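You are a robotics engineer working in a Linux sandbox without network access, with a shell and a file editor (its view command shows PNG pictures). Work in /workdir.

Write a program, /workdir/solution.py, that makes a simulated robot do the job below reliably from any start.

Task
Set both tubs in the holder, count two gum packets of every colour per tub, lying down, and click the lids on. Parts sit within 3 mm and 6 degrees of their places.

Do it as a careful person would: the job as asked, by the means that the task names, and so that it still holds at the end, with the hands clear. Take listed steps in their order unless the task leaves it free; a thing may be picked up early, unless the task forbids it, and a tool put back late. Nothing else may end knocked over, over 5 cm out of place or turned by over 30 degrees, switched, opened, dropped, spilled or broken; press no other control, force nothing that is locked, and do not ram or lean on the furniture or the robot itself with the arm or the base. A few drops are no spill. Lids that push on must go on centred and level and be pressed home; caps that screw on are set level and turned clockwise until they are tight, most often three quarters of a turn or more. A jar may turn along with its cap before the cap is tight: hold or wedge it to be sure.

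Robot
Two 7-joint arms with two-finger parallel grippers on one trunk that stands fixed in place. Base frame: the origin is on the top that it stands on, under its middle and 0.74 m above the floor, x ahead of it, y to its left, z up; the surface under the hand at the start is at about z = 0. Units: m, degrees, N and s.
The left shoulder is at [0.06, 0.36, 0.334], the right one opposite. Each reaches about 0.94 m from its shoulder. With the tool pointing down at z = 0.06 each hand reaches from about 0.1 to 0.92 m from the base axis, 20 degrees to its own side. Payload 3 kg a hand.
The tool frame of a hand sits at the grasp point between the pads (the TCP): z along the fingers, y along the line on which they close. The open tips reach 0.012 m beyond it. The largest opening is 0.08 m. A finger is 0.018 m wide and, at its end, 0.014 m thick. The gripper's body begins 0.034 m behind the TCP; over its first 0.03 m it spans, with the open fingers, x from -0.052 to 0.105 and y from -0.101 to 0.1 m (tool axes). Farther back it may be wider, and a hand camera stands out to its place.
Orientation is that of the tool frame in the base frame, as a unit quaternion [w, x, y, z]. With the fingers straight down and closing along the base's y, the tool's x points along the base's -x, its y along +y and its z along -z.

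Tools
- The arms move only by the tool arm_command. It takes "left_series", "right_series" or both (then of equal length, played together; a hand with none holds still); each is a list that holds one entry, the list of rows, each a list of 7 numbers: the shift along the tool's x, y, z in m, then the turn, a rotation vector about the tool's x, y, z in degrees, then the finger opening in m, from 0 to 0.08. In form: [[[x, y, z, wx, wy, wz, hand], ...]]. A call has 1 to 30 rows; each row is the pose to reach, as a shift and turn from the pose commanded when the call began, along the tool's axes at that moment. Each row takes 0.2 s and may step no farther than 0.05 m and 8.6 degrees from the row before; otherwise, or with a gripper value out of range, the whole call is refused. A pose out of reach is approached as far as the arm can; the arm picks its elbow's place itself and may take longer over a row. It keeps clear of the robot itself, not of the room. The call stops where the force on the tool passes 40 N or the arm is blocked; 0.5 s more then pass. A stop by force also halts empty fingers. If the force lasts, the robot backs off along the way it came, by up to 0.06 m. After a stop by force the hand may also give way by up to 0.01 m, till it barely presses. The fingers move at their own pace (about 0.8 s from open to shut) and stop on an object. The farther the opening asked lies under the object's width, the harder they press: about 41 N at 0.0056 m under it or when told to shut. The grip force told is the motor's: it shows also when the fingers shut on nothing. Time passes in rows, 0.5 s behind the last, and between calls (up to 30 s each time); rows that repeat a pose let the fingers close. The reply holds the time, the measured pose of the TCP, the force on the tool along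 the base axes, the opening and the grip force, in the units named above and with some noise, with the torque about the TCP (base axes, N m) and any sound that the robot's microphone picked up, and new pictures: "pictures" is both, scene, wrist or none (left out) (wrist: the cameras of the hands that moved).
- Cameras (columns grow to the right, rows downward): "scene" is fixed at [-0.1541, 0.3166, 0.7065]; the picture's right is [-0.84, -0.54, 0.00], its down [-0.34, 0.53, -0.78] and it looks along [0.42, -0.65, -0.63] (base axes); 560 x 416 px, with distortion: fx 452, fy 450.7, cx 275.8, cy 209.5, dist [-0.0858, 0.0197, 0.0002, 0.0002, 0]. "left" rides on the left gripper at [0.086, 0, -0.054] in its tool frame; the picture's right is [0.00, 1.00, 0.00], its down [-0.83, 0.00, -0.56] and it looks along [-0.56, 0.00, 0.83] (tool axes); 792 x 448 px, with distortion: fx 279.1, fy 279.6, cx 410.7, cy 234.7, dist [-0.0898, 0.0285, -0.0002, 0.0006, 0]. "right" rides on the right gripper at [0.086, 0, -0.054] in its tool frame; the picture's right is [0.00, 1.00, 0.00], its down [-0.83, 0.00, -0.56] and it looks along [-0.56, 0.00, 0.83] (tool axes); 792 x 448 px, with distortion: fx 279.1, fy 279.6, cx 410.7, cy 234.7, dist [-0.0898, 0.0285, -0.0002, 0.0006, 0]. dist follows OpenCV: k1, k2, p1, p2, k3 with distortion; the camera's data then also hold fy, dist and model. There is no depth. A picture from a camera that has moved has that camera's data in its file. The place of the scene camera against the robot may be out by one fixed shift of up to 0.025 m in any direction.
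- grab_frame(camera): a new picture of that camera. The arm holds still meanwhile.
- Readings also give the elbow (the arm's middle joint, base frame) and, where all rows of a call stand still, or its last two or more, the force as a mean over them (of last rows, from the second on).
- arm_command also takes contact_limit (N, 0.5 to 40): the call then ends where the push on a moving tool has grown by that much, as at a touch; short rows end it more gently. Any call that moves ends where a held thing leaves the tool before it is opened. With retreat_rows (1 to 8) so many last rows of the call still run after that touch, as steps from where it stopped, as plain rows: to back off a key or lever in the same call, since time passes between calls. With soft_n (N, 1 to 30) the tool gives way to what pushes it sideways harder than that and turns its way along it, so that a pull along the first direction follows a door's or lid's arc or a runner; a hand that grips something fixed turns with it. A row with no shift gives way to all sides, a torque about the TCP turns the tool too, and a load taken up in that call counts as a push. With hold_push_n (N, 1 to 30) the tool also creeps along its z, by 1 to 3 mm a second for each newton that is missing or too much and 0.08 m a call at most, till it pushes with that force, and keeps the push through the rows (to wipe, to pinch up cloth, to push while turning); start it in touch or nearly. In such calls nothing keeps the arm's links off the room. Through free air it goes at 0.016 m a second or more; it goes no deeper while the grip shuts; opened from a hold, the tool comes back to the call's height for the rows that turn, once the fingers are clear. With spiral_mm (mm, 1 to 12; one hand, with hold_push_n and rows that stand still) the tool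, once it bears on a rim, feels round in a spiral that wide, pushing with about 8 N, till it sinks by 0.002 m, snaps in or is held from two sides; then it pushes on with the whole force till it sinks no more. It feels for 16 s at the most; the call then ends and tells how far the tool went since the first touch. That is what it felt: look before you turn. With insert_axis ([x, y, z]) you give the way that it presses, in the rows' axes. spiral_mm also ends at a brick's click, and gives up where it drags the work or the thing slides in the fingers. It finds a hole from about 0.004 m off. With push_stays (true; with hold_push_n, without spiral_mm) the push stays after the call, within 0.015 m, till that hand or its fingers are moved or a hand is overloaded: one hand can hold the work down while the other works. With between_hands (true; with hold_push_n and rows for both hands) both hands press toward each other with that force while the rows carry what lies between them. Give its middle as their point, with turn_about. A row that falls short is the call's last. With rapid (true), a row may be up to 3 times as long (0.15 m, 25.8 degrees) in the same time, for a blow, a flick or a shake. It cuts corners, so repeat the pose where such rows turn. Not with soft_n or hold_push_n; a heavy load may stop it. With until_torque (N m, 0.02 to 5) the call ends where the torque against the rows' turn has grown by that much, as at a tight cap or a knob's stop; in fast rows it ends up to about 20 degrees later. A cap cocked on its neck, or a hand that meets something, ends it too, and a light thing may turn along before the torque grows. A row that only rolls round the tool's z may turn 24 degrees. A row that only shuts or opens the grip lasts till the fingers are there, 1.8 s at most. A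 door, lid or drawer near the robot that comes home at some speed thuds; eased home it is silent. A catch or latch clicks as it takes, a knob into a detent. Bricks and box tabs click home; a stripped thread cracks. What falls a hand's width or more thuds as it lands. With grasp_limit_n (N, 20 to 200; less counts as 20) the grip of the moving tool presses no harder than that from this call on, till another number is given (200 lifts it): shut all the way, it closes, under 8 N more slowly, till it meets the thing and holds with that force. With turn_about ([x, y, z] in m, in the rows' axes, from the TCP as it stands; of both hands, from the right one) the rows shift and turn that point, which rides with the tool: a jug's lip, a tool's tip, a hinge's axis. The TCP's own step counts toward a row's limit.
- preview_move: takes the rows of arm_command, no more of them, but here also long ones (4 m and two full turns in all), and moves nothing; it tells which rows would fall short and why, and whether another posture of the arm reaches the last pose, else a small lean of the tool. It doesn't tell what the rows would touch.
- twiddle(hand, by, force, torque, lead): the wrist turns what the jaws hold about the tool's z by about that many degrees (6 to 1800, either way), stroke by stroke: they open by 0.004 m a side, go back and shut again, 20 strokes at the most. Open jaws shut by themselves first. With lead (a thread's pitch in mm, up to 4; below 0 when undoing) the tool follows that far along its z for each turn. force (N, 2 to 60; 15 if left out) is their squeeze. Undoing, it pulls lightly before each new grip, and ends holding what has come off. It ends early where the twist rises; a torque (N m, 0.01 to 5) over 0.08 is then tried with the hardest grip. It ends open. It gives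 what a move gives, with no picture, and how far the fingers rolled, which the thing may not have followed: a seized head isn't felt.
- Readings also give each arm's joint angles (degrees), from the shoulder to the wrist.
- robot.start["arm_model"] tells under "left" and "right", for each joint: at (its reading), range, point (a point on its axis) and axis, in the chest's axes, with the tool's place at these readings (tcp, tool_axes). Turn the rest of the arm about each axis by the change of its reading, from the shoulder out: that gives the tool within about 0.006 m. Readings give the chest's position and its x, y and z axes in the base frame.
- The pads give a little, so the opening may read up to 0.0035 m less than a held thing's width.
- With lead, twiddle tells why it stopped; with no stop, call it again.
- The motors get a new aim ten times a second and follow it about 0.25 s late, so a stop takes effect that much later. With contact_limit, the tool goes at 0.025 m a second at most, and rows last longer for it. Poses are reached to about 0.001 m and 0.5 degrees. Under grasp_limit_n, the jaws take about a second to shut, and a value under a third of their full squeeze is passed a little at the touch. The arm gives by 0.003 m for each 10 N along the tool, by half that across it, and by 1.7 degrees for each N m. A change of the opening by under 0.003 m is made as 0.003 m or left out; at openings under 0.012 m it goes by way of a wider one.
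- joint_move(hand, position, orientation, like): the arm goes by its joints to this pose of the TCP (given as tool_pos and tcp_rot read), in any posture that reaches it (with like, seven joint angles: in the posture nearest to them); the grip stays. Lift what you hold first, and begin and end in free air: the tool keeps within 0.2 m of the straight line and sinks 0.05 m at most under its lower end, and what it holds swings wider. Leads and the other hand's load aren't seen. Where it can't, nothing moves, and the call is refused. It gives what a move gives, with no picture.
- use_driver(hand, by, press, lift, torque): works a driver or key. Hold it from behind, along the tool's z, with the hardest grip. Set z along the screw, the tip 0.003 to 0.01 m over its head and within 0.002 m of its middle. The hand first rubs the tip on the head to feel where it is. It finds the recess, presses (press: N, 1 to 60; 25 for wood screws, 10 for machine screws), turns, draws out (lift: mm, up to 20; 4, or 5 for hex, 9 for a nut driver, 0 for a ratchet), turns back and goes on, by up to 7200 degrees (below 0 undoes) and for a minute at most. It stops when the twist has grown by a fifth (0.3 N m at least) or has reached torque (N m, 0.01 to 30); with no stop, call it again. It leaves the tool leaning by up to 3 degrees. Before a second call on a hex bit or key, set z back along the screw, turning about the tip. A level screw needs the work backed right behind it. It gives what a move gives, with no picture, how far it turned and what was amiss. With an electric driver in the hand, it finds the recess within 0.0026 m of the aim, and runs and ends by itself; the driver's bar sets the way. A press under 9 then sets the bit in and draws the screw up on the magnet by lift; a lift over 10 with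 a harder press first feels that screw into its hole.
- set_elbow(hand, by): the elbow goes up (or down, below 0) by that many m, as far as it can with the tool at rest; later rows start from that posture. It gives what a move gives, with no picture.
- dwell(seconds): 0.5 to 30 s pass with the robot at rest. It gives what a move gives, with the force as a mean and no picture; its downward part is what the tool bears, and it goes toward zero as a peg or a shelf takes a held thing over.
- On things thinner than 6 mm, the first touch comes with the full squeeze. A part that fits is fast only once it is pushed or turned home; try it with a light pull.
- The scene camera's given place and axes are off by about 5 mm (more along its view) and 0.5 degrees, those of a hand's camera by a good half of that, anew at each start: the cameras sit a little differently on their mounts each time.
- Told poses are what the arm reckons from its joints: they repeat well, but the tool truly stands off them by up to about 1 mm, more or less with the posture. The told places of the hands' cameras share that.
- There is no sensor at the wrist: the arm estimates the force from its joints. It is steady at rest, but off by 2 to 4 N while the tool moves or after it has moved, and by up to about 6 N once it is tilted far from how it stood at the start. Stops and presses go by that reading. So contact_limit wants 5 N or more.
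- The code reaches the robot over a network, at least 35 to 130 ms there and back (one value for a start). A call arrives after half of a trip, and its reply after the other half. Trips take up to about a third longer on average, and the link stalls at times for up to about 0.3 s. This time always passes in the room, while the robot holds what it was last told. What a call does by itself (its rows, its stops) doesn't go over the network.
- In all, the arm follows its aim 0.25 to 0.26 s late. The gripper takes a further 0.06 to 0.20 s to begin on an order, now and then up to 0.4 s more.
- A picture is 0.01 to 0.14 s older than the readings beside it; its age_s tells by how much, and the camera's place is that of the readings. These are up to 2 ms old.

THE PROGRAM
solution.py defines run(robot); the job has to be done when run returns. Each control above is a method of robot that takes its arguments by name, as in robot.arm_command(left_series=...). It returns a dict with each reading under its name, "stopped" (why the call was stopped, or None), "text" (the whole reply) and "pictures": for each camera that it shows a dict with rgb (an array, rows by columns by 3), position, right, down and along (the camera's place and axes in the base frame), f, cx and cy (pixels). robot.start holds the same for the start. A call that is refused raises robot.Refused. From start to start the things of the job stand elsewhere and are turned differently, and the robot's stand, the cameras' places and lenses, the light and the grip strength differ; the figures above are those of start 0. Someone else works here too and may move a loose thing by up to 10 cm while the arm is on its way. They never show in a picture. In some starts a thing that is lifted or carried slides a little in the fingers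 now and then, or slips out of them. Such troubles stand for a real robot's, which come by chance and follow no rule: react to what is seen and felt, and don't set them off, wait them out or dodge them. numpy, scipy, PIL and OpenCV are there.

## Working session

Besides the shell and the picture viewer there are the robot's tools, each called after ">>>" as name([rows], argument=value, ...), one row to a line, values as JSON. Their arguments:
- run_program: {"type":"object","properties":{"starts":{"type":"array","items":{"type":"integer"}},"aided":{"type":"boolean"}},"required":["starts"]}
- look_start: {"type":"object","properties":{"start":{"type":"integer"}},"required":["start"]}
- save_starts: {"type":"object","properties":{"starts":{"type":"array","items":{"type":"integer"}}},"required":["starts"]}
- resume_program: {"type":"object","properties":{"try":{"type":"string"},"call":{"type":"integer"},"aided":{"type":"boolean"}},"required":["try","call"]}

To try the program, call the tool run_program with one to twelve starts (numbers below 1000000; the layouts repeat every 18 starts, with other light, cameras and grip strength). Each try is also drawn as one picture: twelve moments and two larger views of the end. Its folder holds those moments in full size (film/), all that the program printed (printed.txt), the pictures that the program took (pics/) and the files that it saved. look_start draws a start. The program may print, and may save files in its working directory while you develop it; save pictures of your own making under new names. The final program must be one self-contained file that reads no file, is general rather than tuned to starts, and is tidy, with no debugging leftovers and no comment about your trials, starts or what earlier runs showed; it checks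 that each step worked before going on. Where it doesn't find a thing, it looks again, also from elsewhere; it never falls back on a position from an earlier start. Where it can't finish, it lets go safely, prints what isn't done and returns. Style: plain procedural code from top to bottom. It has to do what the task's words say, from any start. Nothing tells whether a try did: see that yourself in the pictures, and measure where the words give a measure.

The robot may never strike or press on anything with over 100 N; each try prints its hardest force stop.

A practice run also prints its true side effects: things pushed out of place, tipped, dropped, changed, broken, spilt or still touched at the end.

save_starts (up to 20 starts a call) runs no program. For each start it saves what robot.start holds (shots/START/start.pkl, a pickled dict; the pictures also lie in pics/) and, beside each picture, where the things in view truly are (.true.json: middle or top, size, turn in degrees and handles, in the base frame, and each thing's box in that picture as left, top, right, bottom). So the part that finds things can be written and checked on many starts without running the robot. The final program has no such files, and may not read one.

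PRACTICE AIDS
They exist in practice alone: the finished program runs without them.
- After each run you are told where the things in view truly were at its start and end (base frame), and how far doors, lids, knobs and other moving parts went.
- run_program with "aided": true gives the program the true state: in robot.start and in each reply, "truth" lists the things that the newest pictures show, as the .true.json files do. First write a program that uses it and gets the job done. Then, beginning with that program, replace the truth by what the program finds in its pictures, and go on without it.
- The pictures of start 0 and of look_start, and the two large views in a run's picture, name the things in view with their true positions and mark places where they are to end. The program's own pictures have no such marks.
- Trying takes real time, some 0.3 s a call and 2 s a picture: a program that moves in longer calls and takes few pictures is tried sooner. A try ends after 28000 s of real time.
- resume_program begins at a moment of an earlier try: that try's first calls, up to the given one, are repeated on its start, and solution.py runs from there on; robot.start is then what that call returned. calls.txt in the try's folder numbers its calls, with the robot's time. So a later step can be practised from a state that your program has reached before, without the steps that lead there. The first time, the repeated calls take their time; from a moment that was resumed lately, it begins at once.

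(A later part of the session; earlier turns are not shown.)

```bash
cd /workdir; cat dev/job.py
```

```text
# ---------------------------------------------------------------- moving

class Setback(Exception):
    """A step did not work as planned."""


def note(reply):
    for hand, arm in ARMS.items():
        w, *vector = reply[hand + "_tcp_rot"]
        arm["tool"] = moved(*reply[hand + "_tool_pos"])
        arm["tool"][:3, :3] = Rotation.from_quat([*vector, w]).as_matrix()
        arm.update(joints=np.array(reply[hand + "_joint angles"], float), opening=reply[hand + "_opening"], force=reply[hand + "_ft_force"])
        arm.setdefault("aim", arm["tool"])
    LINK["reply"] = reply
    sounds = re.findall("snap|pop", str(reply.get("heard")))
    if sounds:
        LINK["clicked"] = sounds[-1] == "snap"


def width_fits(hand, width):
    return max(0.6 * width, width - 0.004) < ARMS[hand]["opening"] + 0.001 < width + 0.005


def check_load(hand):
    arm = ARMS[hand]
    if arm["load"] and ("held thing left" in str(LINK["reply"]["stopped"]) or not width_fits(hand, arm["load"]["width"])):
        thing, arm["load"] = arm["load"]["thing"], None
        thing.update(pose=None, near=arm["tool"])
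        raise Setback(f"the {thing['kind']} is not in the {hand} hand")


def glide(hand, *stops, opening=None, step=0.03, rest=0, **options):
    """Moves the tool in straight lines through the stops; tells whether it got to the last."""
    arm = ARMS[hand]
    arm["order"] = arm["order"] if opening is None else opening
    poses = []
    for start, end in zip((arm["aim"],) + stops, stops or (arm["aim"],)):
        change = difference(start, end)
        poses += between(start, end, int(max(norm(change[:3]) / 1000 / step, norm(change[3:]) / 6)) + 1)
    poses += poses[-1:] * rest
    for first in range(0, len(poses), 30):
        batch = poses[first:first + 30]
        rows = [[*(difference(arm["aim"], pose) / (1000, 1000, 1000, 1, 1, 1)).tolist(), arm["order"]] for pose in batch]
        note(LINK["robot"].arm_command(**{hand + "_series": [rows]}, **options))
        short = (LINK["reply"]["stopped"] or "out of reach" in LINK["reply"]["text"] or "hold_push_n" in options
                 or apart(arm["tool"], batch[-1]) > 0.004)
        arm["aim"] = arm["tool"] if short else batch[-1]
        if "blocked" in str(LINK["reply"]["stopped"]):
            arm["barred"].append(arm["joints"])
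        check_load(hand)
        if short:
            return False
    return True


def go(hand, *stops, **options):
    if not glide(hand, *stops, **options):
        raise Setback(f"the {hand} hand was held up")


def hop(hand, joints):
    """One move by the joints; tells whether the robot took it. A posture that it refuses is tried with the elbow swung."""
    arm, tool = ARMS[hand], link_frames(hand, joints)[-1][0]
    *vector, w = Rotation.from_matrix(tool[:3, :3]).as_quat().tolist()
    swung = postures(hand, tool, joints[6] + np.arange(-40, 41, 8))
    swung = sorted((other for other in swung if 5 < abs(other - joints).max() < 60
                    and arm_room(hand, other, obstacles(), ARMS[OTHER[hand]]["joints"])[0] > 0.005), key=lambda other: norm(other - joints))
    for like in [joints] + swung[:4]:
        try:
            note(LINK["robot"].joint_move(hand=hand, position=tool[:3, 3].tolist(), orientation=[w, *vector], like=like.tolist()))
        except LINK["robot"].Refused:
            continue
        arm["aim"] = arm["tool"] if LINK["reply"]["stopped"] else tool
        check_load(hand)
        if LINK["reply"]["stopped"]:
            arm["refused"].append(np.array([arm["joints"], joints]))
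            raise Setback(f"the {hand} arm was held up")
        return True
    arm["refused"].append(np.array([arm["joints"], joints]))
    return False


def travel(hand, joints):
    """Brings the arm to this posture, with the other one out of the way."""
    arm = ARMS[hand]
    if norm(difference(arm["tool"], link_frames(hand, joints)[-1][0])) < 6 and abs(arm["joints"] - joints).max() < 25:
        return
    if joints is not PARKED:
        travel(OTHER[hand], PARKED)
    for _ in range(3):
        route = plan_route(hand, joints)
        if route is None:
            break
        if all(hop(hand, via) for via in route):
            return
    arm["barred"].append(joints)
    raise Setback(f"the {hand} arm has no clear way")


def rise(hand, height=HOVER):
    """Lifts the hand straight up; near an arm's foot it also backs away from it."""
    tool = ARMS[hand]["aim"]
    if tool[2, 3] < height - 0.005:
        ways = [[ready, moved(z=height - hover[2, 3]) @ hover] for _, (hover, ready, _) in approaches(tool)]
        ways = [way[1:] if height - tool[2, 3] < READY else way for way in ways]
        glide(hand, *max(ways, key=lambda way: min(tool_room(way[-1:], ARMS[hand]["opening"], MAST_BOXES)[0], 0.01)))


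def lower(hand, tool, limit=7):
    """Goes down slowly till the load touches; gives how far above this pose that is."""
    for _ in range(2):
        glide(hand, moved(z=-0.004) @ tool, step=0.003, contact_limit=limit)
        height = ARMS[hand]["tool"][2, 3] - tool[2, 3]
        if height < 0.003:
            break
    return height


def feel_down(hand, above, below, shifts):
    """Goes down; where something is in the way, it tries again at the next of the shifts. Gives the one that was free, or None."""
    for shift in shifts:
        go(hand, shift @ above, rest=1)
        if glide(hand, shift @ below, step=0.005, rest=1, contact_limit=8):
            return shift
        above = moved(z=ARMS[hand]["tool"][2, 3] + 0.006 - below[2, 3]) @ below
        go(hand, shift @ above)
    return None


def feel_round(hand, force, width):
    """Presses the load down, feeling in a spiral for the place where it sinks."""
    glide(hand, rest=2, hold_push_n=force, spiral_mm=width, insert_axis=(-ARMS[hand]["aim"][2, :3]).tolist())


def let_go(hand, opening):
    ARMS[hand]["load"] = None
    glide(hand, opening=opening, rest=1)


# ---------------------------------------------------------------- looking

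def snap(hand, opening=None):
    glide(hand, opening=opening, rest=1, pictures="wrist")
    arm = ARMS[hand]
    arm["aim"] = arm["tool"]
    return make_view(hand, LINK["reply"]["pictures"][hand], arm["tool"], arm["opening"])


def look(hand, opening=None):
    return bare(snap(hand, opening))


def survey(x, pitch):
    """Pictures of the whole table from high up."""
    views = []
    for hand, y in (("left", 0.68), ("left", 0.42), ("left", 0.14), ("right", -0.12), ("right", -0.4), ("right", -0.68)):
        joints, cost = best_posture(hand, [down(0.44, 0, pitch, x=x, y=y)], obstacles())
        if np.isfinite(cost):
            travel(hand, joints)
            views.append(snap(hand, 0.08))
    for hand in HANDS:
        if hand not in MOUNT:
            calibrate(hand, views)
    return [bare(view) for view in views]


def around(pose, reach=0.15):
    x, y = pose[:2, 3]
    return max(x - reach, -0.15), min(x + reach, 0.85), max(y - reach, -1.1), min(y + reach, 1.1)


def is_other(thing, pose):
    """Whether a thing that shows at this pose is another one of the kind, which is known already."""
    gap = 0.015 if thing["kind"] in PACKETS else 0.04
    return any(colour_of(other) == colour_of(thing) and apart(other["pose"], pose) < gap for other in all_but(thing))


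def masked(views, things):
    """The views without these things and without what lies beyond the table."""
    return [without(view, [solid(thing) for thing in things] + TABLE["beyond"], 1) for view in views]


def large_things(*ignored):
    return [thing for thing in all_but(*ignored) if thing["kind"] not in PACKETS]


def refit(thing, views, freedom=ON_TABLE, near=False):
    """Brings the thing's pose up to date from these views; tells whether they show it. near: it has just been seen there."""
    model, packet = MODELS[thing["kind"]], thing["kind"] in PACKETS
    plain = not packet and lies_flat(thing) and not tipped(thing["pose"])
    views = masked(views, large_things(thing)) if plain else views
    needed = model["close"] * (0.6 if near else 1)
    pose, support = fit_outline(views, thing["pose"], model["outlines"][:1 if tipped(thing["pose"]) else 2], freedom, (10, 5, 2))
    if support < 0.7 and not near and plain:
        for found in find(views, thing["kind"], around(thing["pose"])):
            other, better = fit_outline(views, found["pose"], model["outlines"], reaches=(4, 2))
            if better > support + 0.1 and not is_other(thing, other):
                pose, support = turned_like(other, thing["pose"]), better
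    if support >= needed:
        place(thing, pose)
    return support >= needed


def views_from(looks):
    for hand, joints in looks:
        try:
            travel(hand, joints)
        except Setback:
            continue
        yield snap(hand, 0.08)


def close_views(spot, count=3):
    """Views of a spot from near by, from one side after another."""
    return (bare(view) for view in views_from(plan_looks(spot)[:count]))


def confirm(thing):
    return any(refit(thing, [view]) for view in close_views(thing["pose"], 2))


def tune(hand, holder):
    """Settles the camera's mount, and where the holder stands as this arm reckons."""
    looks = sorted(plan_looks(holder["pose"], [hand])[:5], key=lambda look: look[1][6])
    views = list(views_from(looks))
    if len(views) > 1:
        seen = calibrate_finely(hand, views, holder["pose"], [solid(thing) for thing in large_things(holder)])
        if not holder.get("tuned"):
            holder.update(pose=seen, tuned=True)
        ARMS[hand]["offset"] = seen @ inv(holder["pose"])


def read_rack(rack, least=1):
    """Finds the rack's exact pose and the colours of the packets in it, from at least so many views."""
    THINGS[:] = [thing for thing in THINGS if thing.get("on") is not rack]
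    views = []
    for view in close_views(rack["pose"]):
        if refit(rack, [view]):
            views.append(view)
            colours = [colour_at(views, rack["pose"] @ slot) for slot in SLOTS]
            if all(colours) and len(views) >= least:
                break
    if views:
        THINGS.extend({"kind": colour, "pose": rack["pose"] @ slot, "on": rack} for colour, slot in zip(colours, SLOTS) if colour)
    return bool(views)


def wall_at(x):
    return moved(x + 0.3, 0, 0.5), np.array([0.3, 2, 1])


def lay_out(views):
    """Notes the room and the large things as the views show them; gives the tubs that came next in likeness."""
    THINGS[:] = find(views, "card", WORK_AREA)[:2]
    wall = max([solid(card)[:, 0].max() for card in THINGS], default=WORK_AREA[1])
    measure_table(views, wall)
    for kind, count in (("rack", 2), ("holder", 1), ("lid", 2), ("tub", 2)):
        found = find(masked(views, THINGS), kind, TABLE["area"])
        THINGS.extend(found[:count])
    FIXED[:] = clutter(masked(views, THINGS)) + [wall_at(wall)]
    return found[count:]


def find_everything():
    views = []
    for x, pitch in SURVEYS:
        views += survey(x, pitch)
        spare_tubs = lay_out(views)
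        for tub in things_of("tub"):
            while not confirm(tub):
                if not spare_tubs:
                    THINGS[:] = all_but(tub)
                    break
                tub.update(spare_tubs.pop(0))
        if len(things_of("rack", "holder", "lid", "tub")) == 7 and confirm(*things_of("holder")):
            holder, = things_of("holder")
            holder["pose"] = turned_like(holder["pose"], frame("z", 90))
            for hand in sorted(HANDS, key=hand_change):
                tune(hand, holder)
            if all(read_rack(rack) for rack in things_of("rack")):
                if any(len(things_of(colour)) != 4 for colour in ROW):
                    for rack in things_of("rack"):
                        read_rack(rack, 3)
                return
    raise Setback("not all the parts are to be seen")


def colour_of(packet):
    return packet["kind"].split()[-1]


def places_to_look(thing):
    """Where a thing was last, and then where else something like it shows from high up."""
    yield thing["near"]
    for way in SURVEYS:
        yield from lumps(masked(survey(*way), all_but(thing)), MODELS[thing["kind"]], around(thing["near"], 0.35))[:2]


def make_out(thing, spot):
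    """Looks at a spot from several sides; gives the thing as it shows there, or None."""
    views, area, kind = list(close_views(spot, 5)), around(spot, 0.2), thing["kind"].split()[-1]
    if len(views) < 2:
        return None
    alone = masked(views, all_but(thing))
    bedded = masked(views, [other for other in all_but(thing) if other["kind"] not in BEDS.get(kind, ())])
    if kind == "rack":
        found = find(alone, kind, area)
    else:
        found = [fit_any_way(bedded, lie, middle) for middle in lumps(alone if kind == "tub" else bedded, MODELS[kind], area)
                 for lie in ((kind, "flat " + kind) if kind in ROW else (kind,))]
    return max((guess for guess in found if guess and not is_other(thing, guess["pose"])), key=lambda guess: guess["sure"], default=None)


def find_again(thing):
    """Looks for a thing that is not where it was. A packet that left the hand near a tub and is nowhere outside lies in that tub."""
    near, packet = thing["near"], thing["kind"] in PACKETS
    thing["on"] = None
    for spot in places_to_look(thing):
        found = make_out(thing, spot)
        if found and apart(found["pose"], spot) > 0.06:
            found = make_out(thing, found["pose"])
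        if found:
            thing.update(found, failed=[])
            if thing["kind"] != "rack" or read_rack(thing):
                return
            thing["pose"] = None
    THINGS[:] = [other for other in THINGS if other is not thing]
    tubs = [tub for tub in things_of("tub") if packet and "goal" in tub and near[2, 3] > 0.03 and apart(tub["pose"], near) < 0.1]
    if not tubs:
        raise Setback(f"a {thing['kind']} is lost")
    min(tubs, key=lambda tub: apart(tub["pose"], near))["packets"].append(colour_of(thing))
    print(f"A {thing['kind']} packet slipped over a tub and shows nowhere outside; it is counted as lying in that tub.")


# ---------------------------------------------------------------- taking and moving things

def lose(thing):
    THINGS[:] = [other for other in THINGS if other.get("on") is not thing]
    thing.update(pose=None, near=thing["pose"])
    raise Setback(f"a {thing['kind']} is not where it was")


def sight(thing, views, near):
    """Checks the thing's pose from the hand that is to take it."""
    before, rack = thing["pose"], thing.get("on")
    rack_seen = rack and (near or refit(rack, views))
    if not refit(thing, views, SIDEWAYS if rack else ON_TABLE, near):
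        if rack and not rack_seen:
            lose(rack)
        if not rack or colour_at(views, thing["pose"]) != thing["kind"] and apart(before, thing["pose"]) < 0.012:
            lose(thing)
    change = difference(before, thing["pose"])
    if norm(change[:3]) > 12 or norm(change[3:]) > 12:
        thing["failed"] = []
< truncated lines 357-382 >
...is pose; then lifts it by so much."""
    go(hand, moved(z=0.012) @ tool, step=0.006, rest=1, contact_limit=8)
    if glide(hand, moved(z=-0.008) @ tool, step=0.002, contact_limit=6) or ARMS[hand]["tool"][2, 3] > tool[2, 3] + 0.005:
        raise Setback("the fingertips did not touch as planned")
    glide(hand, moved(z=lift) @ ARMS[hand]["aim"])


def take(way):
    thing, hand, grip = way["thing"], way["hand"], way["grip"]
    tool = come_down(way)
    if grip["sink"]:
        touch_down(hand, moved(z=-grip["sink"]) @ tool, 0.001)
    else:
        go(hand, moved(z=0.022) @ tool, tool, step=0.006, rest=1, contact_limit=8)
    shut(hand, thing, grip)
    ARMS[hand]["load"] = {"thing": thing, "hold": grip["hold"], "width": grip["width"]}
    thing.update(pose=None, on=None, failed=[])
    go(hand, moved(z=0.012) @ tool, step=0.006)
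    rise(hand, max(HOVER, tool[2, 3] + 0.05))


def bring_over(hand, goal):
    """Carries the load to above the goal; gives the pose that it is to take there, as this arm reckons."""
    arm, load = ARMS[hand], ARMS[hand]["load"]
    for _ in range(4):
        way, barred = plan_put(hand, load["thing"], load["hold"], goal), len(arm["barred"])
        if not np.isfinite(way["cost"]):
            break
        try:
            travel(hand, way["joints"])
        except Setback:
            if len(arm["barred"]) > barred and arm["load"]:
                continue
            raise
        return arm["offset"] @ goal["pose"] @ frame("z", way["turn"])
    raise Setback(f"the {load['thing']['kind']} can't be brought to its place")


def set_down(hand, pose, opening):
    """Puts the load on the bare table, and sees how it has come to lie."""
    thing, hold = ARMS[hand]["load"]["thing"], ARMS[hand]["load"]["hold"]
    tool = bring_over(hand, on_table(pose, opening)) @ inv(hold)
    go(hand, moved(z=0.04) @ tool)
    lower(hand, tool, 6)
    let_go(hand, opening)
    thing.update(pose=None, near=pose)
    rise(hand)
    find_again(thing)


def shift(way):
    """Moves a thing to another place on the table."""
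    thing, hand, grip = way["thing"], way["hand"], way["grip"]
    if not way["slide"]:
        take(way)
        set_down(hand, way["to"], grip["opening"])
        return
    tool = come_down(way)
    touch_down(hand, tool, 0.001 if grip["width"] else -0.0025)
    start, end, level = thing["pose"], way["to"] @ grip["tool"], ARMS[hand]["aim"]
    if grip["width"]:
        shut(hand, thing, grip)
    glide(hand, moved(z=level[2, 3] - end[2, 3]) @ end, step=0.004 if grip["width"] else 0.002, rest=1, contact_limit=20)
    glide(hand, opening=grip["opening"])
    place(thing, ARMS[hand]["tool"] @ inv(tool) @ start)
    settle(thing)
    rise(hand)
    refit(thing, [look(hand)])
    thing["slid"] = thing.get("slid", np.eye(4)) @ inv(start) @ thing["pose"]
    if apart(thing["pose"], way["to"]) < 0.01:
        thing["failed"] = []


def unload():
    """Sets whatever the hands hold on a free place of the table."""
    for hand, arm in ARMS.items():
        if arm["load"]:
            thing, hold, opening = arm["load"]["thing"], arm["load"]["hold"], min(arm["load"]["width"] + 0.02, 0.08)
            spot = resting_place(hand, thing, hold, opening, resting_poses(thing, LIES.get(thing["kind"], [frame()]), arm["tool"]))
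            if spot is None:
                raise Setback(f"there is no place for the {thing['kind']}")
            set_down(hand, spot, opening)


def fetch(kinds, goals):
    """Takes a thing of the first of these kinds that can be brought to one of the goals, first moving it if it is hard to get at."""
    for kind in dict.fromkeys(kinds):
        for _ in range(5):
            things = [thing for thing in things_of(kind) if "goal" not in thing]
            way = plan_delivery(things, goals, EASY)
            easing = None if way else next(filter(None, (plan_easing(thing, goals) for thing in things)), None)
            if not easing:
                break
            shift(easing)
        way = way or plan_delivery([thing for thing in things_of(kind) if "goal" not in thing], goals, HARD)
        if way:
            take(way)
            return way["hand"], way["thing"], way["goal"]
    for thing in THINGS:
        thing["failed"] = []
    raise Setback(f"no {kinds[0]} can be reached")


def keep_trying(step, *details):
    """Does a step. After a setback the hands come clear and get free, what has strayed is found, and the step starts anew."""
    for attempt in range(7):
        try:
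            for hand in HANDS if attempt else ():
                rise(hand, HOVER + 0.01)
            unload()
            for thing in [thing for thing in THINGS if thing["pose"] is None]:
                find_again(thing)
            step(*details)
            return True
        except Setback as setback:
            print("Setback:", setback)
    return False


# ---------------------------------------------------------------- the steps of the job

def seat_tub():
    holder, = things_of("holder")
    filled = [tub["goal"]["pocket"] for tub in things_of("tub") if "goal" in tub]
    goals = [{"pose": holder["pose"] @ POCKETS[k], "pocket": k, "touches": [holder], "opening": 0.08, "hover": 0.15} for k in (0, 1) if k not in filled]
    hand, tub, goal = fetch(["tub"], goals)
    tool = bring_over(hand, goal) @ inv(ARMS[hand]["load"]["hold"])
    look(hand)
    lift = 0.045
    for along, across in POCKET_TRIES:
        target = moved(*goal["pose"][:3, :2] @ (along, across) / 1000) @ tool
        go(hand, moved(z=lift) @ target, rest=2)
        height = lower(hand, target)
        if not 0.004 < height < 0.016:
            break
        lift = height + 0.008
        go(hand, moved(z=0.008) @ ARMS[hand]["aim"])
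    if height > 0.004:
        raise Setback("the tub does not go into its pocket")
    let_go(hand, 0.08)
    tub.update(pose=goal["pose"], goal=goal, packets=[], row=0)
    rise(hand, 0.16)
    look(hand)


def missing(tub):
    """The colours that the tub still lacks, in the order in which they go in."""
    colours = list(FILLING)
    for colour in tub["packets"]:
        if colour in colours:
            colours.remove(colour)
    return colours


def pass_rim(hand, above, below, shifts):
    shift = feel_down(hand, above, below, shifts)
    if shift is None:
        raise Setback("the packet does not go into the tub")
    return shift


def join_row(hand, tub, tool):
    """Lowers a packet into the tub on its long edge, and with it pushes those that are there along to make the row."""
    def aside(along=0.0, across=0.0, up=0.0):
        """A shift in mm. The hand leans as it goes along, which keeps the fingers off the rim."""
        return middle @ frame("y", -SWING * along, np.array([along, across, up]) / 1000) @ inv(middle)

    arm, middle = ARMS[hand], ARMS[hand]["offset"] @ tub["pose"] @ moved(z=PACKET_LIFT)
    tool = aside(up=10 * norm(tool[:2, 2])) @ tool
    guess, *strokes = STROKES[tub["row"]]
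    entry = clear_entry(look(hand), arm["offset"] @ tub["pose"], guess) if tub["row"] else guess
    past_rim = pass_rim(hand, aside(entry, 0, 64) @ tool, aside(entry, 0, 42) @ tool, [aside(0, mm) for mm in (0, 2.5, -2.5, 5, -5)])
    glide(hand, past_rim @ aside(entry, 0, 20) @ tool, step=0.005, rest=1, contact_limit=8)
    tool = moved(*(arm["aim"] - arm["tool"])[:2, 3]) @ past_rim @ tool
    entries = [aside(mm) for mm in entry + np.array([0, 1.5, -1.5, 3, -3, 5, -5, 8, -8]) if abs(mm) < 9.6]
    if feel_down(hand, moved(z=max(arm["aim"][2, 3] - tool[2, 3], 0.018)) @ tool, tool, entries) is not None:
        for stroke in strokes:
            glide(hand, aside(stroke) @ tool, step=0.003, contact_limit=12)
        side = np.clip(difference(middle, arm["aim"] @ inv(tool) @ middle)[0], -5.3, 5.3)
        glide(hand, aside(side) @ tool, aside(side, 0, RELEASES[tub["row"]]) @ tool, step=0.003, rest=1, contact_limit=12)
        tub["row"] += 1


def lay_on_top(hand, tub, tool):
    """Lowers a packet that is held flat onto those that are in the tub."""
    shifts = [moved(*tub["pose"][:3, 1] * mm / 1000) for mm in (0, 3, -3, 6, -6, 9, -9)]
    past_rim = pass_rim(hand, moved(z=0.064) @ tool, moved(z=0.042) @ tool, shifts)
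    glide(hand, past_rim @ moved(z=0.025) @ tool, step=0.003, rest=1, contact_limit=8)


def add_packet(tub):
    """Brings the tub the next packet that it lacks. Those that have fallen flat go in last."""
    if not missing(tub):
        return
    goal = {"pose": tub["pose"] @ frame("z", 90, (0, 0, PACKET_LIFT)), "touches": things_of("holder", "tub"), "opening": 0.012, "hover": 0.125}
    hand, packet, goal = fetch(missing(tub) + ["flat " + colour for colour in missing(tub)], [goal])
    arm, load = ARMS[hand], ARMS[hand]["load"]
    tool = bring_over(hand, goal) @ inv(load["hold"])
    (lay_on_top if packet["kind"] in FLAT else join_row)(hand, tub, tool)
    let_go(hand, load["width"] + 0.004)
    THINGS[:] = [thing for thing in THINGS if thing is not packet]
    tub["packets"].append(colour_of(packet))
    go(hand, moved(z=0.012) @ arm["aim"], moved(z=0.125 - tool[2, 3]) @ tool, step=0.02)
    look(hand, 0.028)


def measure_hold(hand):
    """Sees by its label how far the lid has slid and tipped between the pads; gives its pose in the hand."""
    view, hold = look(hand), ARMS[hand]["load"]["hold"]
    guesses = [view["tool"] @ hold @ nudge((x, 0, z, 0, tilt, 0)) for x in (0, 4, -4) for z in (0, -5) for tilt in (0, 7, -7)]
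    pose, support = max((fit_outline([view], guess, [LABEL], (8, 0, 4, 0, 3, 0), (16, 8, 4, 2)) for guess in guesses), key=lambda fit: fit[1])
    x, _, z, _, tilt, _ = difference(view["tool"] @ hold, pose)
    return hold @ nudge((x, 0, min(z + 1, 0), 0, tilt, 0)) if support > 0.6 else hold


def press_down(hand, till_click):
    """Presses down in small steps till the push is firm, or only till the lid clicks."""
    for _ in range(8):
        if ARMS[hand]["force"][2] > 18 or till_click and LINK["clicked"]:
            break
        glide(hand, moved(z=-0.0015) @ ARMS[hand]["aim"], rest=2)


def press_lid(hand, seat):
    """Presses on the middle of a lid with the shut fingertips; tells whether it is home, by its click or by its height."""
    tips = moved(*seat[:3, 3] + (0, 0, 0.0275) - ARMS[hand]["aim"][:3, 3]) @ ARMS[hand]["aim"]
    go(hand, moved(z=0.02) @ tips, opening=0, rest=5)
    glide(hand, moved(z=-0.004) @ tips, step=0.002, contact_limit=5)
    press_down(hand, till_click=False)
    return ARMS[hand]["tool"][2, 3] < tips[2, 3] + (0.004 if LINK["clicked"] else 0.002)


def put_lid(goals):
    """Sets a lid on a tub and pushes it in as far as the hand that holds it can."""
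    hand, lid, goal = fetch(["lid"], goals)
    arm, seat = ARMS[hand], bring_over(hand, goal)
    tool = seat @ inv(measure_hold(hand))
    LINK["clicked"] = False
    for along in (0, 0.003, -0.003):
        target = moved(*seat[:3, 0] * along) @ tool
        go(hand, moved(z=0.018) @ target, rest=2)
        glide(hand, moved(z=-0.002) @ target, step=0.002, contact_limit=6)
        if arm["tool"][2, 3] < tool[2, 3] + 0.004:
            press_down(hand, till_click=True)
        if not LINK["clicked"] and arm["tool"][2, 3] > tool[2, 3] + 0.002:
            feel_round(hand, 16, 4)
        if LINK["clicked"] or arm["tool"][2, 3] < tool[2, 3] + 0.002:
            let_go(hand, 0.08)
            lid["pose"] = goal["pose"]
            go(hand, moved(z=0.04) @ tool)
            return hand, lid, goal
        go(hand, moved(z=0.014) @ arm["aim"])
    raise Setback("the lid does not go on")


def reach_resting_lid(goals):
    """Brings a hand over a lid that lies in its seat already, if there is one."""
    for lid, goal in ((lid, goal) for lid in things_of("lid") for goal in goals if "goal" not in lid):
        change = difference(goal["pose"], turned_like(lid["pose"], goal["pose"]))
        way = norm(change[:3]) < 5 and norm(change[3:]) < 5 and plan_pick(lid, plain_grips("lid"), HARD, lambda hand, grip: 0)
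        if way:
            travel(way["hand"], way["joints"])
            LINK["clicked"] = False
            return way["hand"], lid, goal
    return None


def close_tub():
    tubs = [tub for tub in things_of("tub") if not missing(tub) and not tub.get("closed")]
    goals = [{"pose": tub["pose"] @ LID_ON_TUB, "tub": tub, "touches": things_of("holder", "tub"), "opening": 0.08, "hover": 0.135} for tub in tubs]
    covered = [goal for goal in goals for lid in things_of("lid") if apart(lid["pose"], goal["pose"]) < 0.02]
    hand, lid, goal = reach_resting_lid(goals) or put_lid(covered or goals)
    home = press_lid(hand, ARMS[hand]["offset"] @ goal["pose"])
    rise(hand, 0.15)
    look(hand, 0.08)
    if not home:
        lose(lid)
    lid.update(pose=goal["pose"], goal=goal)
    goal["tub"]["closed"] = True


def tidy_rack(rack):
    """Slides a rack back that had to be moved far."""
    for _ in range(4):
        home = rack["pose"] @ inv(rack.get("slid", np.eye(4)))
        change = difference(home, rack["pose"])
        if norm(change[:3]) < 40 and norm(change[3:]) < 24:
            return
        way = next(filter(None, (plan_shift(rack, pose) for pose in between(rack["pose"], home, 4)[:0:-1])), None)
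        if way:
            shift(way)
    raise Setback("a rack can't be slid back")


def do_job():
    """Gives what could not be done."""
    for hand, arm in ARMS.items():
        x, _, z = arm["aim"][:3, 3]
        raised = moved(z=max(0.42 - z, 0)) @ arm["aim"]
        glide(hand, raised, moved(x=min(0.48 - x, 0)) @ raised)
    FIXED[:] = [wall_at(0.6), (moved(0.6, 0, 0.14), np.array([0.35, 2, 0.14]))]
    if not keep_trying(find_everything):
        return ["the parts were not all found; nothing is packed"]
    if not (keep_trying(seat_tub) and keep_trying(seat_tub)):
        return ["a tub is not in the holder; nothing is packed"]
    for tub in things_of("tub"):
        while missing(tub) and keep_trying(add_packet, tub):
            pass
    undone = [f"a {colour} packet is missing from a tub" for tub in things_of("tub") for colour in missing(tub)]
    undone += ["a lid is not on" for tub in things_of("tub") if missing(tub) or not keep_trying(close_tub)]
    return undone + ["a rack is out of place" for rack in things_of("rack") if not keep_trying(tidy_rack, rack)]


def come_clear(hand):
    """Opens the hand and lifts it. What it still holds is first lowered on to whatever is under it."""
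    arm = ARMS[hand]
    if arm["load"]:
        THINGS[:], arm["load"] = all_but(), None
        glide(hand, moved(z=0.012 - arm["aim"][2, 3]) @ arm["aim"], step=0.005, contact_limit=6)
    let_go(hand, 0.08)
    rise(hand)


def run(robot):
    LINK["robot"] = robot
    note(robot.start)
    undone = do_job()
    keep_trying(unload)
    for hand in HANDS:
        come_clear(hand)
    for hand in HANDS:
        keep_trying(travel, hand, PARKED)
    print("Not done: " + "; ".join(undone) if undone else "Both tubs are filled and closed.")
```

```bash
cd /workdir; grep -n '!!!!!\|==' runs/027_start277/log.txt | cut -c1-220 | head -90; ls runs/027_start277 runs/027_start277/film
```

```text
40:== tune right [ 1.0998  0.3381 -2.447   0.0011 -0.0058 -0.3754] -> [ 0.7852 -0.3655 -2.4819 -0.2005  0.1872 -0.3803] (0.3199 -0.4300 0.0000 y89.9) 0.9s
51:== tune left [-0.7035 -0.4463 -3.5973  0.0021 -0.0021 -0.0665] -> [-0.9841 -0.6263 -3.5555  0.0626  0.1924 -0.0729] (0.3198 -0.4299 0.0000 y90.2) 0.8s
88:===== seat_tub
89:== come_down ('tub', '(0.4505 -0.6633 0.0000 y163.8)', ('right', (0.08, 0, 20, 0, 0, 0.0), 0), np.float64(3.5), 'None')
108:===== seat_tub
109:== come_down ('tub', '(0.4059 -0.4145 0.0000 y98.9)', ('left', (0.08, 0, -20, 0, 0, 0.0), 0), np.float64(4.2), 'None')
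133:===== close_tub
134:== come_down ('lid', '(0.4548 -0.1309 0.0000 y112.2)', ('left', (0.08, 0, 0, 0, 0, 0.0), 0), np.float64(0.4), 'None')
147:== DROP lid back 0.061
151:!!!!! Setback: the lid is not in the left hand
153:===== find_again
164:== made out ('lid', '(0.4323 -0.2768 0.0160 y162.5)', 'up', array([ 0., -0., -1.]), 0.89, '') 30s
175:== made out ('lid', '(0.4317 -0.2767 0.0160 y162.3)', 'up', array([ 0.,  0., -1.]), 0.83, '') 29s
176:== found lid (0.4317 -0.2767 0.0160 y162.3) tilt 180 0.83  59s
177:===== close_tub
178:== come_down ('lid', '(0.5112 -0.7622 0.0000 y169.8)', ('right', (0.08, 0, 10, 0, 0, 0.0), 0), np.float64(5.2), 'None')
195:== DROP lid back 0.139
199:!!!!! Setback: the lid is not in the right hand
200:===== find_again
211:== made out ('lid', '(0.4371 -0.6350 0.0000 y128.0)', 'up', array([-0., -0.,  1.]), 0.93, '') 30s
222:== made out ('lid', '(0.4372 -0.6352 0.0000 y128.1)', 'up', array([0., 0., 1.]), 0.92, '') 20s
223:== found lid (0.4372 -0.6352 0.0000 y128.1) tilt 0 0.92  50s
224:===== close_tub
225:== come_down ('lid', '(0.4372 -0.6352 0.0000 y128.1)', ('right', (0.08, 0, 10, 0, 0, 0.0), 0), np.float64(4.2), 'None')
238:== DROP lid back 0.081
242:!!!!! Setback: the lid is not in the right hand
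244:===== find_again
255:== made out ('lid', '(0.3949 -0.5791 0.0000 y94.5)', 'up', array([-0.,  0.,  1.]), 0.91, '') 20s
266:== made out ('lid', '(0.3949 -0.5791 0.0000 y94.4)', 'up', array([-0.,  0.,  1.]), 0.93, '') 19s
267:== found lid (0.3949 -0.5791 0.0000 y94.4) tilt 0 0.93  40s
268:===== close_tub
269:== come_down ('lid', '(0.3949 -0.5791 0.0000 y94.4)', ('right', (0.08, 180, 10, 0, 0, 0.0), 0), np.float64(5.3), 'None')
282:== DROP lid back 0.000
286:!!!!! Setback: the lid is not in the right hand
288:===== find_again
299:== made out ('lid', '(0.3197 -0.4825 0.0686 y90.4)', 'up', array([-0.  , -0.01,  1.  ]), 0.9, '') 28s
300:== found lid (0.3197 -0.4825 0.0686 y90.4) tilt 1 0.90  28s
301:===== close_tub
313:===== close_tub
314:== easing ('lid', '(0.4317 -0.2767 0.0160 y162.3)', ('right', (0.02, 220, 0, 0, 0, 0.0), 0), np.float64(0.0), '(0.4152 -0.3053 0.0160 y122.3)') 73s
315:== come_down ('lid', '(0.4317 -0.2767 0.0160 y162.3)', ('right', (0.02, 220, 0, 0, 0, 0.0), 0), np.float64(0.0), '(0.4152 -0.3053 0.0160 y122.3)')
330:== easing ('lid', '(0.4154 -0.3042 0.0160 y123.7)', ('right', (0.012, 180, 240), 0), np.float64(9.3), '(0.4553 -0.3053 0.0366 y135.0)') 2s
331:== come_down ('lid', '(0.4154 -0.3042 0.0160 y123.7)', ('right', (0.012, 180, 240), 0), np.float64(9.3), '(0.4553 -0.3053 0.0366 y135.0)')
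339:!!!!! Setback: the right hand was held up
341:===== close_tub
342:== easing ('lid', '(0.4158 -0.3038 0.0160 y123.3)', ('right', (0.02, 220, 0, 0, 0, 0.0), 0), np.float64(0.0), '(0.4488 -0.3038 0.0160 y123.3)') 10s
343:== come_down ('lid', '(0.4158 -0.3038 0.0160 y123.3)', ('right', (0.02, 220, 0, 0, 0, 0.0), 0), np.float64(0.0), '(0.4488 -0.3038 0.0160 y123.3)')
358:== easing ('lid', '(0.4490 -0.3042 0.0160 y123.7)', ('right', (0.012, 0, 240), 0), np.float64(10.2), '(0.4553 -0.3053 0.0366 y135.0)') 3s
359:== come_down ('lid', '(0.4490 -0.3042 0.0160 y123.7)', ('right', (0.012, 0, 240), 0), np.float64(10.2), '(0.4553 -0.3053 0.0366 y135.0)')
367:!!!!! Setback: the right hand was held up
369:===== close_tub
370:== easing ('lid', '(0.4493 -0.3045 0.0160 y123.1)', ('right', (0.02, 20, 0, 0, 0, 0.0), 0), np.float64(0.0), '(0.4823 -0.3045 0.0160 y123.1)') 9s
371:== come_down ('lid', '(0.4493 -0.3045 0.0160 y123.1)', ('right', (0.02, 20, 0, 0, 0, 0.0), 0), np.float64(0.0), '(0.4823 -0.3045 0.0160 y123.1)')
386:== easing ('lid', '(0.4818 -0.3051 0.0160 y123.0)', ('right', (0.012, 0, 240), 0), np.float64(4.8), '(0.4553 -0.3053 0.0366 y135.0)') 2s
387:== come_down ('lid', '(0.4818 -0.3051 0.0160 y123.0)', ('right', (0.012, 0, 240), 0), np.float64(4.8), '(0.4553 -0.3053 0.0366 y135.0)')
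396:!!!!! Setback: the right hand was held up
398:===== close_tub
399:== easing ('lid', '(0.4811 -0.3045 0.0160 y123.5)', ('right', (0.02, 40, 0, 0, 0, 0.0), 0), np.float64(0.0), '(0.4481 -0.3045 0.0160 y123.5)') 11s
400:== come_down ('lid', '(0.4811 -0.3045 0.0160 y123.5)', ('right', (0.02, 40, 0, 0, 0, 0.0), 0), np.float64(0.0), '(0.4481 -0.3045 0.0160 y123.5)')
415:== easing ('lid', '(0.4471 -0.3022 0.0160 y123.8)', ('right', (0.012, 0, 240), 0), np.float64(11.6), '(0.4553 -0.3053 0.0366 y135.0)') 3s
416:== come_down ('lid', '(0.4471 -0.3022 0.0160 y123.8)', ('right', (0.012, 0, 240), 0), np.float64(11.6), '(0.4553 -0.3053 0.0366 y135.0)')
424:!!!!! Setback: the right hand was held up
426:===== close_tub
427:== easing ('lid', '(0.4465 -0.3018 0.0160 y123.4)', ('right', (0.02, 20, 0, 0, 0, 0.0), 0), np.float64(0.0), '(0.4795 -0.3018 0.0160 y123.4)') 9s
428:== come_down ('lid', '(0.4465 -0.3018 0.0160 y123.4)', ('right', (0.02, 20, 0, 0, 0, 0.0), 0), np.float64(0.0), '(0.4795 -0.3018 0.0160 y123.4)')
443:== easing ('lid', '(0.4790 -0.3029 0.0160 y123.4)', ('right', (0.012, 0, 240), 0), np.float64(5.0), '(0.4553 -0.3053 0.0366 y135.0)') 3s
444:== come_down ('lid', '(0.4790 -0.3029 0.0160 y123.4)', ('right', (0.012, 0, 240), 0), np.float64(5.0), '(0.4553 -0.3053 0.0366 y135.0)')
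453:!!!!! Setback: the right hand was held up
455:===== close_tub
456:== easing ('lid', '(0.4787 -0.3026 0.0160 y123.3)', ('right', (0.02, 60, 0, 0, 0, 0.0), 0), np.float64(0.3), '(0.4614 -0.3126 0.0160 y123.3)') 21s
457:== come_down ('lid', '(0.4787 -0.3026 0.0160 y123.3)', ('right', (0.02, 60, 0, 0, 0, 0.0), 0), np.float64(0.3), '(0.4614 -0.3126 0.0160 y123.3)')
472:== easing ('lid', '(0.4632 -0.3125 0.0160 y123.6)', ('right', (0.012, 0, 240), 0), np.float64(6.7), '(0.4553 -0.3053 0.0366 y135.0)') 2s
473:== come_down ('lid', '(0.4632 -0.3125 0.0160 y123.6)', ('right', (0.012, 0, 240), 0), np.float64(6.7), '(0.4553 -0.3053 0.0366 y135.0)')
482:!!!!! Setback: the right hand was held up
484:===== close_tub
485:== easing ('lid', '(0.4624 -0.3123 0.0160 y123.3)', ('right', (0.02, 20, 0, 0, 0, 0.0), 0), np.float64(0.0), '(0.4910 -0.2958 0.0160 y123.3)') 9s
486:== come_down ('lid', '(0.4624 -0.3123 0.0160 y123.3)', ('right', (0.02, 20, 0, 0, 0, 0.0), 0), np.float64(0.0), '(0.4910 -0.2958 0.0160 y123.3)')
501:== easing ('lid', '(0.4912 -0.2963 0.0160 y123.5)', ('right', (0.012, 0, 240), 0), np.float64(4.7), '(0.4553 -0.3053 0.0366 y135.0)') 2s
502:== come_down ('lid', '(0.4912 -0.2963 0.0160 y123.5)', ('right', (0.012, 0, 240), 0), np.float64(4.7), '(0.4553 -0.3053 0.0366 y135.0)')
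510:!!!!! Setback: the right hand was held up
511:===== tidy_rack
512:===== tidy_rack
518:!!!!! Not done: a lid is not on
runs/027_start277:
calls.txt
film
film.png
log.txt
pics
printed.txt
rec.pkl
solution.py
views.pkl

runs/027_start277/film:
00_0s.png
01_25s.png
02_74s.png
03_99s.png
04_127s.png
05_158s.png
06_220s.png
07_325s.png
08_452s.png
09_601s.png
10_872s.png
11_1002s.png
```

```bash
cd /workdir; sed -n 355,384p dev/job.py; cat dev/debug.py; cat dev/lg
```

```text
    if norm(change[:3]) > 12 or norm(change[3:]) > 12:
        thing["failed"] = []
        raise Setback(f"a {thing['kind']} has been moved")


def come_down(way):
    """Brings the fingers to just above the planned grip, and gives that grip's pose as the camera has it."""
    thing, hand, grip = way["thing"], way["hand"], way["grip"]
    thing.setdefault("failed", []).append(way["name"])
    travel(hand, way["joints"])
    sight(thing, [look(hand, grip["opening"])], near=False)
    go(hand, moved(z=READY) @ thing["pose"] @ grip["tool"])
    sight(thing, [look(hand)], near=True)
    tool = thing["pose"] @ grip["tool"]
    if tool_room([tool], grip["opening"], obstacles(thing))[0] < 0:
        raise Setback(f"there is no room at the {thing['kind']}")
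    return tool


def shut(hand, thing, grip):
    glide(hand, opening=0)
    if not width_fits(hand, grip["width"]):
        glide(hand, opening=grip["opening"])
        lose(thing)


def touch_down(hand, tool, lift):
    """Lowers the hand till the fingertips touch, as they are to at this pose; then lifts it by so much."""
    go(hand, moved(z=0.012) @ tool, step=0.006, rest=1, contact_limit=8)
    if glide(hand, moved(z=-0.008) @ tool, step=0.002, contact_limit=6) or ARMS[hand]["tool"][2, 3] > tool[2, 3] + 0.005:


# ================================================================ development only
import pickle, time, sys, os, traceback
_LOG = open("log.txt", "w"); _REC = open("rec.pkl", "wb"); _VIEWS = open("views.pkl", "wb")
_D = {"calls": 0, "pics": 0, "truth": None, "t0": time.time(), "setbacks": []}
np.set_printoptions(precision=4, suppress=True, linewidth=200)
def log(*a): print(*a, file=_LOG, flush=True)
def _p(T):
    if T is None: return "None"
    return "(%.4f %.4f %.4f y%.1f)" % (*T[:3, 3], np.degrees(np.arctan2(T[1, 0], T[0, 0])) % 180)
def _true(kind, T):
    key = "packet" if kind in PACKETS else kind
    c = [t for t in _D["truth"] or [] if key in t["name"].split()[-1]]
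    if not c or T is None: return ""
    mid = apply(T, (0, 0, MODELS[kind]["size"][2] / 2))
    t = min(c, key=lambda t: norm(mid - t["centre"]))
    return "err[%.1f %.1f %.1f mm %.1f deg tilt %s]" % (*((mid - t["centre"]) * 1000), (np.degrees(np.arctan2(T[1, 0], T[0, 0])) - t["yaw"] + 90) % 180 - 90, t.get("tilt"))
class _Proxy:
    def __init__(s, r): s.r = r; s.Refused = r.Refused; s.start = r.start; s.keep("start", {}, r.start)
    def keep(s, name, kw, r):
        r = dict(r); pics = r.get("pictures") or {}
        r["pictures"] = {k: {**p, "rgb": cv2.imencode(".png", p["rgb"])[1]} for k, p in pics.items()}
        pickle.dump((name, kw, r), _REC); _REC.flush()
        if pics and r.get("truth"): _D["truth"] = r["truth"]
    def __getattr__(s, name):
        def call(**kw):
            f = sys._getframe(1); who = []
            while f and len(who) < 2:
                if f.f_code.co_name not in ("glide", "go", "call", "wrapped", "look", "<genexpr>", "<listcomp>"): who.append(f.f_code.co_name)
                f = f.f_back
            _D["calls"] += 1
            try: r = getattr(s.r, name)(**kw)
            except s.Refused as e:
                log(_D["calls"], name, "REFUSED", *((kw["hand"], np.round(kw["position"], 3), np.round(kw["like"]).tolist()) if name == "joint_move" else (e,))); pickle.dump((name, kw, str(e)), _REC); raise
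            s.keep(name, kw, r)
            h = kw.get("hand") or ("left" if "left_series" in kw else "right")
            extra = {k[:40]: str(v)[:90] for k, v in r.items() if k not in ("text", "t", "pictures", "truth", "stopped", "chest position", "chest axes", "head pan, tilt") and not k.startswith(("left_", "right_", "stopped", "left joints allow", "right joints allow"))}
            off = "" if name != "joint_move" else "like-off %.0f" % abs(np.array(kw["like"]) - r[h + "_joint angles"]).max()
            log(_D["calls"], "t%.0f" % r["t"], "<".join(who), name[:5], h[0], r[h + "_tool_pos"], "F", r[h + "_ft_force"], "op", r[h + "_opening"],
                np.round(r[h + "_joint angles"]).astype(int).tolist(), off, ("STOP " + r["stopped"][:110]) if r["stopped"] else "", extra or "")
            return r
        return call
def _wrap(name, after=None, before=None):
    f = globals()[name]
    def wrapped(*a, **k):
        t = time.process_time(); b = before and before(*a, **k); r = f(*a, **k)
        if after: after(r, time.process_time() - t, b, *a, **k)
        return r
    globals()[name] = wrapped
def _snap(v, dt, b, hand, *a):
    _D["pics"] += 1; v["id"] = _D["calls"]
    load = ARMS[hand]["load"]; f = sys._getframe(2); who = []
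    while f and len(who) < 5: who.append(f.f_code.co_name); f = f.f_back
    pickle.dump({"id": v["id"], "hand": hand, "tool": v["tool"], "opening": v["opening"], "who": who, "mount": dict(MOUNT), "table": dict(TABLE_TONE), "fixed": list(FIXED),
                 "things": [{"kind": t["kind"], "pose": t["pose"], "on": bool(t.get("on")), "packets": list(t.get("packets", []))} for t in THINGS],
                 "load": load and {"kind": load["thing"]["kind"], "hold": load["hold"]}}, _VIEWS); _VIEWS.flush()
    if "close_tub" in who[:4] and "find_again" not in who and _D["truth"]: log("     lids", [(t["name"][-3:], t["centre"], t["yaw"], t.get("tilt")) for t in _D["truth"] if t["name"][-3:] in ("lid", "tub") and norm(np.array(t["centre"][:2]) - v["tool"][:2, 3]) < 0.05])
    if "add_packet" in who[:3] and not load and "find_again" not in who and "come_down" not in who and _D["truth"]:
        for tub in things_of("tub"):
            I = inv(tub["pose"]); P = [(apply(I, t["centre"]) * 1000, t) for t in _D["truth"] if "packet" in t["name"]]
            log("     in tub", sorted((round(p[0]), round(p[1]), round(p[2]), round((t["yaw"] - np.degrees(np.arctan2(I[0, 1], I[0, 0]))) % 180 - 90), t.get("tilt")) for p, t in P if abs(p[0]) < 40 and abs(p[1]) < 30 and p[2] < 70))
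    if load and _D["truth"]: log("     hold", _true(load["thing"]["kind"], v["tool"] @ load["hold"]))
_wrap("snap", _snap)
_wrap("fit_outline", lambda r, *a, **k: _D.__setitem__("sup", _D.get("sup", []) + [round(r[1], 2)]))
def _refit(r, dt, b, thing, views, *a, **k):
    log("     refit", thing["kind"], r, _D["sup"], _p(thing["pose"]), "moved %.1f" % (1000 * apart(b, thing["pose"])), _true(thing["kind"], thing["pose"]), "%.1fs" % dt)
_wrap("refit", _refit, lambda thing, *a, **k: (_D.__setitem__("sup", []), thing["pose"])[1])
def _way(w): return w and (w["thing"]["kind"], _p(w["thing"]["pose"]), w["name"], round(w["cost"], 1), _p(w.get("to")))
_wrap("come_down", None, lambda w: log("== come_down", _way(w)))
_wrap("make_out", lambda r, dt, *a: log("== made out", r and (r["kind"], _p(r["pose"]), "up", r["pose"][2, :3].round(2), round(r["sure"], 2), _true(r["kind"], r["pose"])), "%.0fs" % dt))
_wrap("plan_easing", lambda r, dt, *a: log("== easing", _way(r), "%.0fs" % dt))
_wrap("plan_route", lambda r, dt, *a: (dt > 1.5 or r is None) and log("     route", r and len(r), "%.1fs" % dt, ARMS[a[1]]["joints"], a[2]))
_wrap("tune", lambda r, dt, b, hand, holder: log("== tune", hand, b, "->", difference(np.eye(4), MOUNT[hand]), _p(ARMS[hand]["offset"] @ holder["pose"]), "%.1fs" % dt), lambda hand, holder: difference(np.eye(4), MOUNT[hand]))
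_wrap("find_everything", lambda *a: [log("  ", t["kind"], _p(t["pose"]), round(t.get("sure", 0), 2)) for t in THINGS])
for _n in ("seat_tub", "add_packet", "close_tub", "find_again", "set_down", "tidy_rack"):
    _wrap(_n, None, lambda *a, n=_n: log("=====", n, *[x for x in a if isinstance(x, str)]))
_wrap("clear_entry", lambda r, dt, b, v, p, g: log("     entry %.1f -> %.1f" % (g, r)))
_wrap("measure_hold", lambda r, dt, b, hand: log("     lid hold", difference(ARMS[hand]["load"]["hold"], r), _D["sup"], _true("lid", ARMS[hand]["tool"] @ r)), lambda hand: _D.__setitem__("sup", []))
_print = print
def print(*a, **k):
    if k: return _print(*a, **k)
    _print("!!!!!", *a, file=_LOG, flush=True)
    if a[0] == "Setback:":
        _D["setbacks"].append("%d %s" % (_D["calls"], a[1]))
        if len(_D["setbacks"]) > MAX_SETBACKS: raise KeyboardInterrupt
    else: _print(*a)
MAX_SETBACKS = 14
_run = run
def run(robot):
    try: _run(_Proxy(robot))
    except BaseException:
        log(traceback.format_exc()); _print(traceback.format_exc()[-300:])
    _print("calls", _D["calls"], "pics", _D["pics"], "real %.0fs cpu %.0fs" % (time.time() - _D["t0"], time.process_time()), "setbacks", len(_D["setbacks"]), _D["setbacks"][:4])
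#!/bin/bash
# lg run from to : log lines between call numbers
awk -v a=$2 -v b=$3 '/^[0-9]+ /{n=$1} n>=a && n<=b' /workdir/runs/$1/log.txt | sed -E "s/np.float64//g; s/stopped in row ([0-9]+) \((left|right) hand\): /r\1 /; s/ arm_c / /; s/the force on the tool changed by as much as was asked.{0,40}/touch /" | cut -c1-${4:-210}
```

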